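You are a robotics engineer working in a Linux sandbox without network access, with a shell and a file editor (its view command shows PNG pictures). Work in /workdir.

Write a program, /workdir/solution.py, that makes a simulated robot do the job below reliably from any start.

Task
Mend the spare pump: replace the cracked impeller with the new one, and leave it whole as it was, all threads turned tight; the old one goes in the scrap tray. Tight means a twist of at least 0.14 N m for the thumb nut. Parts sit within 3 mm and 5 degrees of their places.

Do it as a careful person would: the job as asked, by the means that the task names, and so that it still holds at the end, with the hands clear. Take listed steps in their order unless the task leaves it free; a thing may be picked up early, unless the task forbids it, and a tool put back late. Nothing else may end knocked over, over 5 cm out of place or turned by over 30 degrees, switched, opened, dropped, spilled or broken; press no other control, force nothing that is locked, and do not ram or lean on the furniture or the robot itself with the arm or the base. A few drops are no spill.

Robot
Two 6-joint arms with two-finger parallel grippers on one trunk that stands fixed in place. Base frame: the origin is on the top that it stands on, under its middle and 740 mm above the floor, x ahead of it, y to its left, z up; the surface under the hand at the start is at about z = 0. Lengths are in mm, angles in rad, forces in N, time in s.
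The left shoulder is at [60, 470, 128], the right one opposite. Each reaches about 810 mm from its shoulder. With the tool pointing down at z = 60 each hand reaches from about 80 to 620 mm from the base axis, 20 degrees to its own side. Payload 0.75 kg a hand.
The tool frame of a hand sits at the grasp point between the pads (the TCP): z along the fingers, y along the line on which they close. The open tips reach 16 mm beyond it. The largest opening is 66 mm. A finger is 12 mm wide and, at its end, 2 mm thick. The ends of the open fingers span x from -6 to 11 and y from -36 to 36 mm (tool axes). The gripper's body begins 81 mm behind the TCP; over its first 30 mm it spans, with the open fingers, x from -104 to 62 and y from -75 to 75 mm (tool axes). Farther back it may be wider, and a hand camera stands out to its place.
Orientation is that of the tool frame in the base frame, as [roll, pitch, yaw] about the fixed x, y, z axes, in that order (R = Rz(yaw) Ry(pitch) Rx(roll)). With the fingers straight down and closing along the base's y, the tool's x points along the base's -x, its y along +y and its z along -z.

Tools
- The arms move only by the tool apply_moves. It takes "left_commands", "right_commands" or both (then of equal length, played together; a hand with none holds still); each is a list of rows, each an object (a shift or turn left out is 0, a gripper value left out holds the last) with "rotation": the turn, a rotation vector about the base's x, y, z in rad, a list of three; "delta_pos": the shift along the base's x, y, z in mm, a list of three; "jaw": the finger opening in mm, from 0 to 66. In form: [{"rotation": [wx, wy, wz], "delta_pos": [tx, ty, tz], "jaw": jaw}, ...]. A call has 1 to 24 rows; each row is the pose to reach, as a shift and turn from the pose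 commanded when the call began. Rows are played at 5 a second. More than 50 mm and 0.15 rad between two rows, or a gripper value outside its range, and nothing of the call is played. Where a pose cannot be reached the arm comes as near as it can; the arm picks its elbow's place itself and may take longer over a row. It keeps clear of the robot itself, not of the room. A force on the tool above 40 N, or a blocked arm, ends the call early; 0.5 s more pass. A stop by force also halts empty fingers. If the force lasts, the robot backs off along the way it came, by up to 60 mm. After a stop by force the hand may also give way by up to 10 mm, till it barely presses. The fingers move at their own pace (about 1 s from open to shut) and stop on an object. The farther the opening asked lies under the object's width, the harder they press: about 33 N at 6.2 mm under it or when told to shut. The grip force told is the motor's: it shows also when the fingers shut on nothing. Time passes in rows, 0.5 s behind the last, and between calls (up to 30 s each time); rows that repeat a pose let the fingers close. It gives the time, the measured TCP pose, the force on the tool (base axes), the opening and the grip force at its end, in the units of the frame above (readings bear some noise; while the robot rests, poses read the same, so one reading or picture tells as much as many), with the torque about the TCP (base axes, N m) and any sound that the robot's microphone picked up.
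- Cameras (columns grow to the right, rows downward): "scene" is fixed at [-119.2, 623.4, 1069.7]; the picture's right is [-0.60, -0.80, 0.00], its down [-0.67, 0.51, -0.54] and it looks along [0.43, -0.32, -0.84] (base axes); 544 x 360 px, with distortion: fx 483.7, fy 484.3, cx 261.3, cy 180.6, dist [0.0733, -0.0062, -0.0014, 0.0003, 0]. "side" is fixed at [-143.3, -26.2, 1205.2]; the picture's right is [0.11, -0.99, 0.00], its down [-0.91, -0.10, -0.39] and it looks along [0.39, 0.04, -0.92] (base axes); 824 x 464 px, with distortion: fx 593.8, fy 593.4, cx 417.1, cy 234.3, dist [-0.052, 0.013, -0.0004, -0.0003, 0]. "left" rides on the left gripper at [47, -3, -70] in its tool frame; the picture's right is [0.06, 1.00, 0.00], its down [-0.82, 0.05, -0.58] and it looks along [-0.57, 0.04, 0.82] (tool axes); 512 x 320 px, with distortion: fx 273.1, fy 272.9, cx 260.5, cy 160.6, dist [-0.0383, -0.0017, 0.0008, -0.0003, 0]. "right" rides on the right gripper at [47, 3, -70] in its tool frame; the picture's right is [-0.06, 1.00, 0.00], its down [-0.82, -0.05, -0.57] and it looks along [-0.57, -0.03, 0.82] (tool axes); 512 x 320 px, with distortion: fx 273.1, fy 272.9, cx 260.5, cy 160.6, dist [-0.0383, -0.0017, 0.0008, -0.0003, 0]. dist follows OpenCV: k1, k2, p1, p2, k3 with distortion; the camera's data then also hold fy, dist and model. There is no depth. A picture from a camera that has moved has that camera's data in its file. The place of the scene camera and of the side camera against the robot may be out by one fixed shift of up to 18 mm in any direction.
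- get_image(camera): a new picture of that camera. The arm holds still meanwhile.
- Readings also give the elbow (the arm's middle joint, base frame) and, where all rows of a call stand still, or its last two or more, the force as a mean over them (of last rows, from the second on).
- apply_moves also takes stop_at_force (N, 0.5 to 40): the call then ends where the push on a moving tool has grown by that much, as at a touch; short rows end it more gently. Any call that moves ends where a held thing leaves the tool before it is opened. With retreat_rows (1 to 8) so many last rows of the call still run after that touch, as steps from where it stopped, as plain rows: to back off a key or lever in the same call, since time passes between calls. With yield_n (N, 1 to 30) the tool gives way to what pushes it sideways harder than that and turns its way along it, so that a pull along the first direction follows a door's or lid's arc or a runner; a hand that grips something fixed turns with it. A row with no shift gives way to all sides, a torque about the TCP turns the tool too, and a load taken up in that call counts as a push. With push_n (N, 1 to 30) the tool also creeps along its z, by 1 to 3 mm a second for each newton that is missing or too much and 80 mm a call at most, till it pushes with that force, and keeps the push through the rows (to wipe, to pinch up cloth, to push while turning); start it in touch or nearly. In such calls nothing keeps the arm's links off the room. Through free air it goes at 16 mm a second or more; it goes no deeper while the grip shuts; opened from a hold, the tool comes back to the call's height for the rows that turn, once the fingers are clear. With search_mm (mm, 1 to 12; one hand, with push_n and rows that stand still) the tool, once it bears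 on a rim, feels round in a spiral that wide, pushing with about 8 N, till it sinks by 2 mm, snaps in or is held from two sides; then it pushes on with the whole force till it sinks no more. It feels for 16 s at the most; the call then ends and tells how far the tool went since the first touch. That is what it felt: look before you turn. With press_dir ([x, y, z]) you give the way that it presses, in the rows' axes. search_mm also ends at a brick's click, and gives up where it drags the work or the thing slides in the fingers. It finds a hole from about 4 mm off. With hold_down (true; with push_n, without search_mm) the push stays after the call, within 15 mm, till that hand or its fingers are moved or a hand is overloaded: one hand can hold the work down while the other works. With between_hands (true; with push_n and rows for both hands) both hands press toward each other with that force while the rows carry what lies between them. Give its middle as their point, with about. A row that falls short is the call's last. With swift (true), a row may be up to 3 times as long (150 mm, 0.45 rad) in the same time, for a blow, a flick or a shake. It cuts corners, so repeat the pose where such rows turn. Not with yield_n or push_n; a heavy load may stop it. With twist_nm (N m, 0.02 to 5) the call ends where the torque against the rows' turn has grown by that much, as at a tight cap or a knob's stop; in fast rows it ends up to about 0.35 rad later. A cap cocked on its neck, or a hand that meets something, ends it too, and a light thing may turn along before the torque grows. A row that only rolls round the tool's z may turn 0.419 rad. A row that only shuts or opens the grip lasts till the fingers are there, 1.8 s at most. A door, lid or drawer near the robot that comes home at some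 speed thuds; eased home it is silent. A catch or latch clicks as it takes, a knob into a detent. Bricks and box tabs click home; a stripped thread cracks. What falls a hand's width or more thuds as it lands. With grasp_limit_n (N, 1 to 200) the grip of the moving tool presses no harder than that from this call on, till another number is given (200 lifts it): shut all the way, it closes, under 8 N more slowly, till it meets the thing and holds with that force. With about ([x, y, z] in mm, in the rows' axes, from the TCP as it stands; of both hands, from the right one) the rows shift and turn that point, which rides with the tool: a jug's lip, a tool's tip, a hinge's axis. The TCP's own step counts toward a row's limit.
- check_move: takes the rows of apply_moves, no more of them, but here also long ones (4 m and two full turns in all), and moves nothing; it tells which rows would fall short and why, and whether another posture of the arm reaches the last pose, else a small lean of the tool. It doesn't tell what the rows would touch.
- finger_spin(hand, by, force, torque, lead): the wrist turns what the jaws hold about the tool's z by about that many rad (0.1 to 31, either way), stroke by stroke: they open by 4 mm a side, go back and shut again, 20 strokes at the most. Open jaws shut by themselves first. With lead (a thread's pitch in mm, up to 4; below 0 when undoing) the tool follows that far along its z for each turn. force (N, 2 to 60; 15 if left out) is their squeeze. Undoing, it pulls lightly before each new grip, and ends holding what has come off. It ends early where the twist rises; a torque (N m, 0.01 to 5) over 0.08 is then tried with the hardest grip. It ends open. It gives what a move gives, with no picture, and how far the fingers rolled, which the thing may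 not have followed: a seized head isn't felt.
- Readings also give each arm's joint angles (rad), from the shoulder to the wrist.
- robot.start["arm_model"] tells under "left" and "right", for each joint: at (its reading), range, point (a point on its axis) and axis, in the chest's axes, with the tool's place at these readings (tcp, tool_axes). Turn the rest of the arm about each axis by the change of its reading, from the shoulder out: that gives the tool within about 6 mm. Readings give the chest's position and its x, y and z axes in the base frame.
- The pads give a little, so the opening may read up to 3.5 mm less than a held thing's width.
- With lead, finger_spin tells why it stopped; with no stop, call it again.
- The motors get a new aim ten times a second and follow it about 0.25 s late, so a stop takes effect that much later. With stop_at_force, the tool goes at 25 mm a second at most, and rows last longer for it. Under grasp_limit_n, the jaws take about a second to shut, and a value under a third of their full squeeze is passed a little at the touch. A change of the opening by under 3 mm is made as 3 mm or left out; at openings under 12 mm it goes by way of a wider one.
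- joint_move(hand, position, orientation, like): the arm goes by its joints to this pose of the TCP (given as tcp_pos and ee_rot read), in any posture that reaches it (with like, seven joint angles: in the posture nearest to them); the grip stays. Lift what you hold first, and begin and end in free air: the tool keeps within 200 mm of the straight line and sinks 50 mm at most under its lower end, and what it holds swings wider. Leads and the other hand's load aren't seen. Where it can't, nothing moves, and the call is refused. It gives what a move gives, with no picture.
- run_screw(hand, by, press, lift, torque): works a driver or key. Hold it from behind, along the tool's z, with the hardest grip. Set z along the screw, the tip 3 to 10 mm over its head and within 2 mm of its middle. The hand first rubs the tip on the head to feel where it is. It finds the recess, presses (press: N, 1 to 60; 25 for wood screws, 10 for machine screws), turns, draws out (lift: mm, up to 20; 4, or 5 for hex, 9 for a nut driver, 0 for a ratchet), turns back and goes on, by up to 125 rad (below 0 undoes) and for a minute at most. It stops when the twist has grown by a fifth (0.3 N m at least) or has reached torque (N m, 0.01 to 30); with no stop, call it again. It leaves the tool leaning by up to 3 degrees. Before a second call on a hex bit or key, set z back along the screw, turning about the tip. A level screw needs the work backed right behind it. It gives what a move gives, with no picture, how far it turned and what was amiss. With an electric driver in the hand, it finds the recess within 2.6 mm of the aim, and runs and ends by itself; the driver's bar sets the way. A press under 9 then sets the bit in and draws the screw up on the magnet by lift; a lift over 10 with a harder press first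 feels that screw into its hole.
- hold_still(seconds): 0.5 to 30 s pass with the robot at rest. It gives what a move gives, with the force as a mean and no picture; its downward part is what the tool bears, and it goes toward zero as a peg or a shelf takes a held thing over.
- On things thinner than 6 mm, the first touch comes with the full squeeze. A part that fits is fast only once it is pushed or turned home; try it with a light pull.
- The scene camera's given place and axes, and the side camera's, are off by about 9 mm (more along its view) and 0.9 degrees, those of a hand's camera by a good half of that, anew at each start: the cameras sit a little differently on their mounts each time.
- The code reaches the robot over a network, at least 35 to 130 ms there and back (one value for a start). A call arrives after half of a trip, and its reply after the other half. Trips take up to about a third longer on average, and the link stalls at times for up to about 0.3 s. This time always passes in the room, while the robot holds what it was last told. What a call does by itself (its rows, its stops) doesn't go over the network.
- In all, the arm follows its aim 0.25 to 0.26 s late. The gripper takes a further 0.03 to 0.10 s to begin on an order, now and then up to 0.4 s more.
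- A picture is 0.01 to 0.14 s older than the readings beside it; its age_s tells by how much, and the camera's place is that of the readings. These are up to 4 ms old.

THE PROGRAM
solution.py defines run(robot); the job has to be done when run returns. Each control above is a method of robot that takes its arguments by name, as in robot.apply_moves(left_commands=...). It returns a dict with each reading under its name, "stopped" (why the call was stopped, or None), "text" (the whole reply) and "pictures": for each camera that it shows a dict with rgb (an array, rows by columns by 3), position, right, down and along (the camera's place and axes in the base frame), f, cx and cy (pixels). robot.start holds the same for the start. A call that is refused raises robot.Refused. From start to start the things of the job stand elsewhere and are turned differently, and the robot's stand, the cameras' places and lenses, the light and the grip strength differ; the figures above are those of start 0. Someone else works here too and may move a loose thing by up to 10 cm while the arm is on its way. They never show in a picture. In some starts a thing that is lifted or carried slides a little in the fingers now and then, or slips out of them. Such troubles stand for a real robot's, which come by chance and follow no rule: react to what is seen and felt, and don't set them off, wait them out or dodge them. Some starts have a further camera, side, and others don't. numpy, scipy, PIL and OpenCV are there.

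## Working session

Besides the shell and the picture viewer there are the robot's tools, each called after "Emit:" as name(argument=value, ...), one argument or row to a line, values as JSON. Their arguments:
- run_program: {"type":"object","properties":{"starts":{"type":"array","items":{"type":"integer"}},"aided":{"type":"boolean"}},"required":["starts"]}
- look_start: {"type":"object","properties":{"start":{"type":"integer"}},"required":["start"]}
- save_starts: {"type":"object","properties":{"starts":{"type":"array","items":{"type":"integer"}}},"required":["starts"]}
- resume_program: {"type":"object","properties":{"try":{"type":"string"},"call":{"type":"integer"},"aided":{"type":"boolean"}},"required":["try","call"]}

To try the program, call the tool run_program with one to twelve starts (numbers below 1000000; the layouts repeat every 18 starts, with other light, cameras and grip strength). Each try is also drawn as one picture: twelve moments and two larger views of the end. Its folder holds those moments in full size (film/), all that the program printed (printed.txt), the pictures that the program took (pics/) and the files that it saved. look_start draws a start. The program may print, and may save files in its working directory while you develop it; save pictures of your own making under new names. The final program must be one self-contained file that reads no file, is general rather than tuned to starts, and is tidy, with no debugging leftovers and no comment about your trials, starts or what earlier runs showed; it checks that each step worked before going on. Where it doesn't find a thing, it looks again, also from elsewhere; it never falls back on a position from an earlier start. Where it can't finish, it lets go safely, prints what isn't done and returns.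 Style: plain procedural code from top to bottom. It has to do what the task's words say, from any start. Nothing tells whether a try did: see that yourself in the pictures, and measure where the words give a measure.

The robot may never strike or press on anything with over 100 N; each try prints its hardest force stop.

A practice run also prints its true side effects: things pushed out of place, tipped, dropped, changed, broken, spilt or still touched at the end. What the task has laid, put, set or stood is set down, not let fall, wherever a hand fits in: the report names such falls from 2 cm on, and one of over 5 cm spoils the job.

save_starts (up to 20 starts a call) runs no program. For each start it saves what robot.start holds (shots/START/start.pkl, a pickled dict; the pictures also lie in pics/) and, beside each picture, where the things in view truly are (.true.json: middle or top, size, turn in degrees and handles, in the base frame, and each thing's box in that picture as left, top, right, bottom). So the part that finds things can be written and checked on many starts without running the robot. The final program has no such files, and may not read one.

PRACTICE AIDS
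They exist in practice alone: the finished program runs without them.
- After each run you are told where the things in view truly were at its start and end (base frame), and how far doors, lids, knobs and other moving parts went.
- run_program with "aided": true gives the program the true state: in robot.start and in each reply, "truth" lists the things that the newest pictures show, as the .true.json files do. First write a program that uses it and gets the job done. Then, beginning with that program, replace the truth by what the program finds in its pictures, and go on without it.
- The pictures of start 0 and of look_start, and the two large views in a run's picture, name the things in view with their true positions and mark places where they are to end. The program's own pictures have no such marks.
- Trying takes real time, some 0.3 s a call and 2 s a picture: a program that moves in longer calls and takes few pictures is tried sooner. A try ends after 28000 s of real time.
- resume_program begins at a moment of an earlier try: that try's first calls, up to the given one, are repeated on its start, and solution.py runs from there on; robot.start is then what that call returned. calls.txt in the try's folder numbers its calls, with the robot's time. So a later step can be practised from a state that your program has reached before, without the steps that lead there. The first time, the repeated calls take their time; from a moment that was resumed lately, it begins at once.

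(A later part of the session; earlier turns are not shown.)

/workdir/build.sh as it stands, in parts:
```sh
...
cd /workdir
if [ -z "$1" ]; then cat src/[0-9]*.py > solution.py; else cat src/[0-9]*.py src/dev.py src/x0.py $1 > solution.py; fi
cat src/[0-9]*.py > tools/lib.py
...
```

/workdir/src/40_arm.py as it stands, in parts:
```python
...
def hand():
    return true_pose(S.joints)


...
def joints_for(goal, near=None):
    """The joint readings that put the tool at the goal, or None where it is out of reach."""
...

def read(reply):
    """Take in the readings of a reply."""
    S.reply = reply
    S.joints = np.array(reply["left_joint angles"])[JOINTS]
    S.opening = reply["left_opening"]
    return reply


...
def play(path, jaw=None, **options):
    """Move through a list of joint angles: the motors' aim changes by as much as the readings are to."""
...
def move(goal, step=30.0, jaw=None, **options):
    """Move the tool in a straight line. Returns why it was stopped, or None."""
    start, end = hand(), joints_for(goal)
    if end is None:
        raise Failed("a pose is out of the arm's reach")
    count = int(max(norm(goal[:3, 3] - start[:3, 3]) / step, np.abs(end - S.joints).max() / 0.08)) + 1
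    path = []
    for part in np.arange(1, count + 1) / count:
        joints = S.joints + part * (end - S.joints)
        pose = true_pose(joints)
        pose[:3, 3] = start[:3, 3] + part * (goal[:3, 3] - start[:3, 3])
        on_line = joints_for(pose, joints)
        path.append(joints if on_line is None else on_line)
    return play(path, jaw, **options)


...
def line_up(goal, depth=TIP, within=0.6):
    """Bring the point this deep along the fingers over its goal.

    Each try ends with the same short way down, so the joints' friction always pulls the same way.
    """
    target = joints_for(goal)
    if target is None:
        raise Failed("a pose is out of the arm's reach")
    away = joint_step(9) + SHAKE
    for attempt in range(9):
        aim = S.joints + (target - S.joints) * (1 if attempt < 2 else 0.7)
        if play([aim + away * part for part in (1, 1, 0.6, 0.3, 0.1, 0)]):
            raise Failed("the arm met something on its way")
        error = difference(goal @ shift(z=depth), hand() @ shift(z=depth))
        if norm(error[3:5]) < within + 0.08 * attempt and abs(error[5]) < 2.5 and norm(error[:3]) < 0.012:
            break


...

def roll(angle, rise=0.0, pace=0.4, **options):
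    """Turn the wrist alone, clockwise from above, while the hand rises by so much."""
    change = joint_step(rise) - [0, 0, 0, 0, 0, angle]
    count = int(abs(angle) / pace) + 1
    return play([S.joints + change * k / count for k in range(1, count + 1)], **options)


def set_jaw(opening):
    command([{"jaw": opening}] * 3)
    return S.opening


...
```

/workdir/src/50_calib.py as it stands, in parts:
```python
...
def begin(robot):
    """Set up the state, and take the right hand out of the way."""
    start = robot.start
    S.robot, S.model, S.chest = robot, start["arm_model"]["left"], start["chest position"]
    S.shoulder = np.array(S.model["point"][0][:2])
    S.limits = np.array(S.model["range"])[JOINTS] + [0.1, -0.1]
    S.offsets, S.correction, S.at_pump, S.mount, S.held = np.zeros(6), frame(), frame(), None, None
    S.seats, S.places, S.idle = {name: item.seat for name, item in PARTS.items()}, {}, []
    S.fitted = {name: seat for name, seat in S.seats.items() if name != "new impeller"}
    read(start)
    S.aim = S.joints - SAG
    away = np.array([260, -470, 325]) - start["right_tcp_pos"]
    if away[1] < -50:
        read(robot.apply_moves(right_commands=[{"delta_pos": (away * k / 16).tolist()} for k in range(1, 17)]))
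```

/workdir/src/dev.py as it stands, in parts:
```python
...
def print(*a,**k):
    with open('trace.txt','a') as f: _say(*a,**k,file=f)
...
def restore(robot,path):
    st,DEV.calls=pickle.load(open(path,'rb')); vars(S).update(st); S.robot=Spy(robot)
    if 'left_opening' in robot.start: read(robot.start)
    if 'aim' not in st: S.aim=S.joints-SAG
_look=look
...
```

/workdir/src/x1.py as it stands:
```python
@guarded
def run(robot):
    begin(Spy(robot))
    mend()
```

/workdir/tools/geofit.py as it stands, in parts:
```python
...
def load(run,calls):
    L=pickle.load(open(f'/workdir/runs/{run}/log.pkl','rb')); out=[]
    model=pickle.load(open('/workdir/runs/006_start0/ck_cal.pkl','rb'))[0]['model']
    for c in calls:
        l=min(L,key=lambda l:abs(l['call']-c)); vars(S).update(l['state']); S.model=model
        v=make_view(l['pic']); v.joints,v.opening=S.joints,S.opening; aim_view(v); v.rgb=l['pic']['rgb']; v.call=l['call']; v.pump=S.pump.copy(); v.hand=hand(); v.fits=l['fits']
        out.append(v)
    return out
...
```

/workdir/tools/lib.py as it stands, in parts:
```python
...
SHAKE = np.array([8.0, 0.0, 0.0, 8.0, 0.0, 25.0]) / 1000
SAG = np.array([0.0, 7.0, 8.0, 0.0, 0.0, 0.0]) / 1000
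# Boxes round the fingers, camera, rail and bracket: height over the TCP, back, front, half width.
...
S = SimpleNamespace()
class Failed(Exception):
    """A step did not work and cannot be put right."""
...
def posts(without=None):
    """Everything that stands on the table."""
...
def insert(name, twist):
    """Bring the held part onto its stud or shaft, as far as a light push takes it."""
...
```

View /workdir/view/a.png

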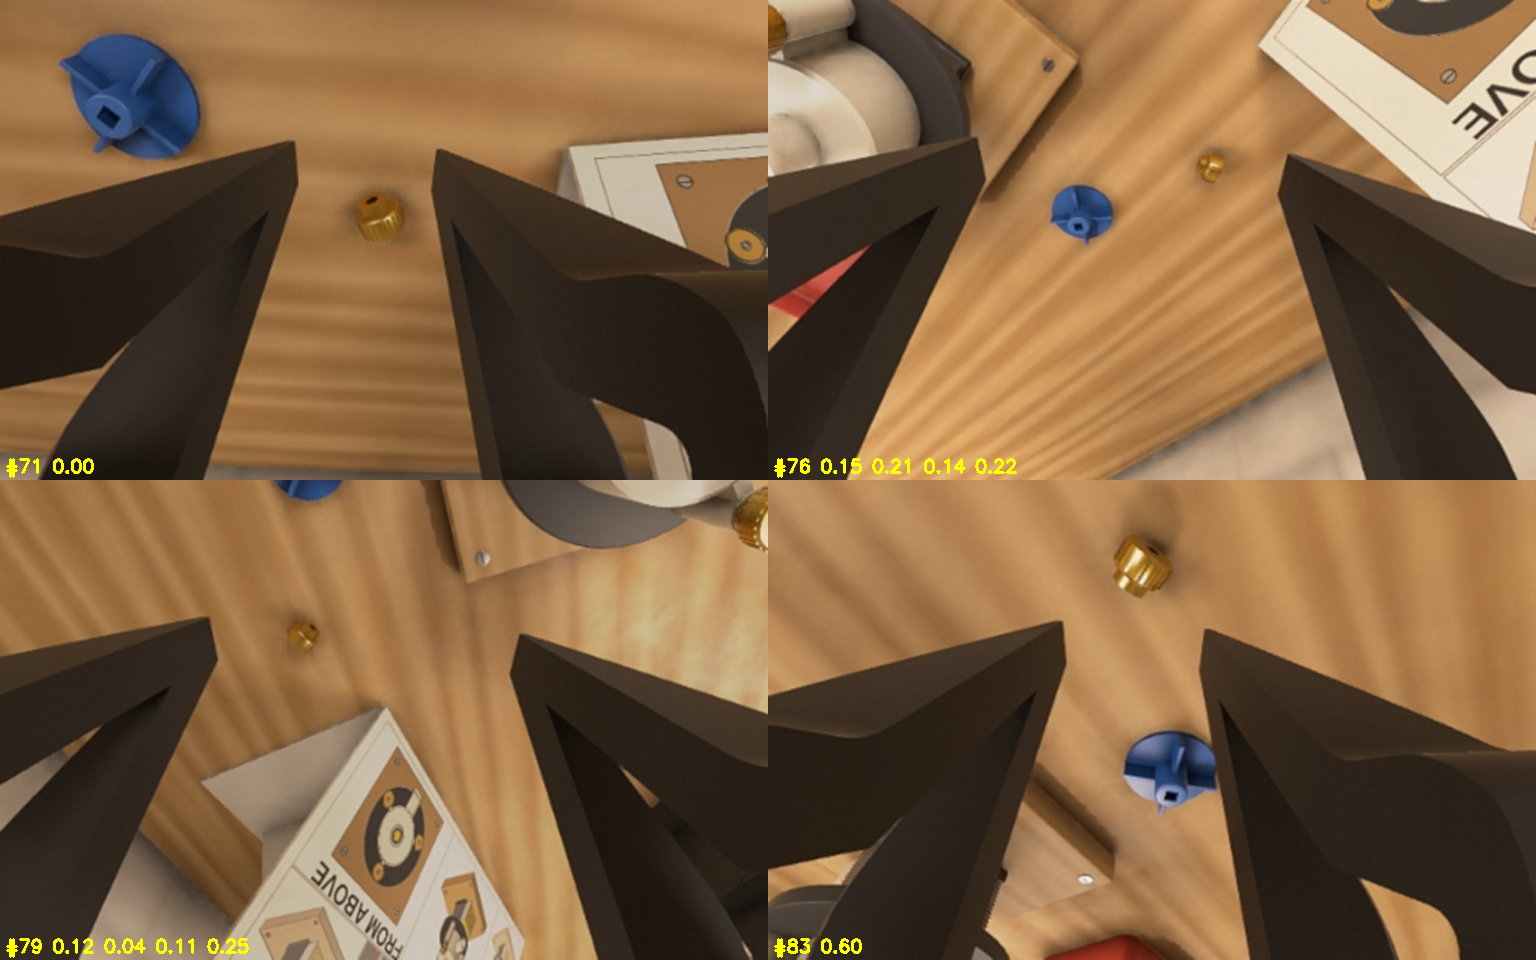

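```bash
cd /workdir && cp -r src src_v1 && python3 - <<'E'
s=open('src/40_arm.py').read()
a=s.index('def roll'); b=s.index('def set_jaw')
s=s[:a]+'''def roll(angle, rest=None, **options):
    """Turn the wrist clockwise from above. Given a pose, the other joints are aimed to come to rest there."""
    change = np.zeros(6) if rest is None else rest_joints(rest) + S.sag - S.aim
    change[5] = -angle
    count = int(abs(angle) / 0.4) + 1
    return play([S.joints + change * k / count for k in range(1, count + 1)], **options)


def slacken():
    """Take the push off: aim the motors so that the hand would rest where it is."""
    play([2 * S.joints + S.sag - S.aim])


'''+s[b:]
s=s.replace('''    start, end = hand(), joints_for(goal)
    if end is None:
        raise Failed("a pose is out of the arm's reach")
''','''    start, end = hand(), reach(goal)
''').replace('''    target = joints_for(goal)
    if target is None:
        raise Failed("a pose is out of the arm's reach")
''','''    target = reach(goal)
''').replace('rest_joints(rest)','reach(rest)')
s=s.replace('''def read(reply):''','''def reach(goal):
    joints = joints_for(goal)
    if joints is None:
        raise Failed("a pose is out of the arm's reach")
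    return joints


def read(reply):''').replace('reach(goal)','joints_at(goal)').replace('reach(rest)','joints_at(rest)')
open('src/40_arm.py','w').write(s)

s=open('src/50_calib.py').read()
s=s.replace("    S.aim = S.joints - SAG\n","    S.sag, S.aim = SAG, S.joints + SAG\n")
open('src/50_calib.py','w').write(s)
s=open('src/10_head.py').read()
s=s.replace("SAG = np.array([0.0, 7.0, 8.0, 0.0, 0.0, 0.0]) / 1000","SAG = np.array([0.0, -5.0, -7.0, 0.0, 0.0, 0.0]) / 1000")
open('src/10_head.py','w').write(s)
s=open('src/dev.py').read()
s=s.replace("if 'aim' not in st: S.aim=S.joints-SAG","if 'aim' not in st: S.aim=S.joints+SAG; S.sag=SAG")
open('src/dev.py','w').write(s)
E
cat > /tmp/q.py <<'E'
import sys,pickle,glob; sys.path.insert(0,'/workdir/tools')
from lib import *
np.set_printoptions(precision=2,suppress=True,linewidth=200)
st=pickle.load(open('/workdir/runs/031_start17/'+sorted([f.split('/')[-1] for f in glob.glob('/workdir/runs/031_start17/ck_*')],key=lambda f:int(f[3:-4]))[-1],'rb'))[0]
vars(S).update(st); print(S.limits.T, S.pump[:2,3],{k:v[:2,3] for k,v in S.places.items()})
im=np.clip(S.room*3,0,160).astype(np.uint8); im=cv2.cvtColor(cv2.resize(im,None,fx=4,fy=4,interpolation=cv2.INTER_NEAREST),cv2.COLOR_GRAY2BGR)
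P=lambda x,y:(int(y+400),int(x+120))
for x,y,r,h in posts(): cv2.circle(im,P(x,y),int(r)+1,(0,int(min(255,h)),255),1)
for r in (210,510): cv2.circle(im,P(*S.shoulder),r,(255,0,0),1)
cv2.imwrite('/workdir/view/a.png',im[::-1,::-1])
E
./build.sh src/x1.py; OMP_NUM_THREADS=1 python3 /tmp/q.py
```

```text
[[-2.95 -1.72  0.13 -2.95 -1.73 -2.95]
 [ 2.95  1.12  3.01  2.95  2.1   2.95]] [149.42 150.71] {'new impeller': array([152., 276.]), 'housing': array([287.42,  18.84]), 'first nut': array([ 10.07, 164.21]), 'second nut': array([ 24.74, 237.14]), 'third nut': array([228.47, 296.21])}
```

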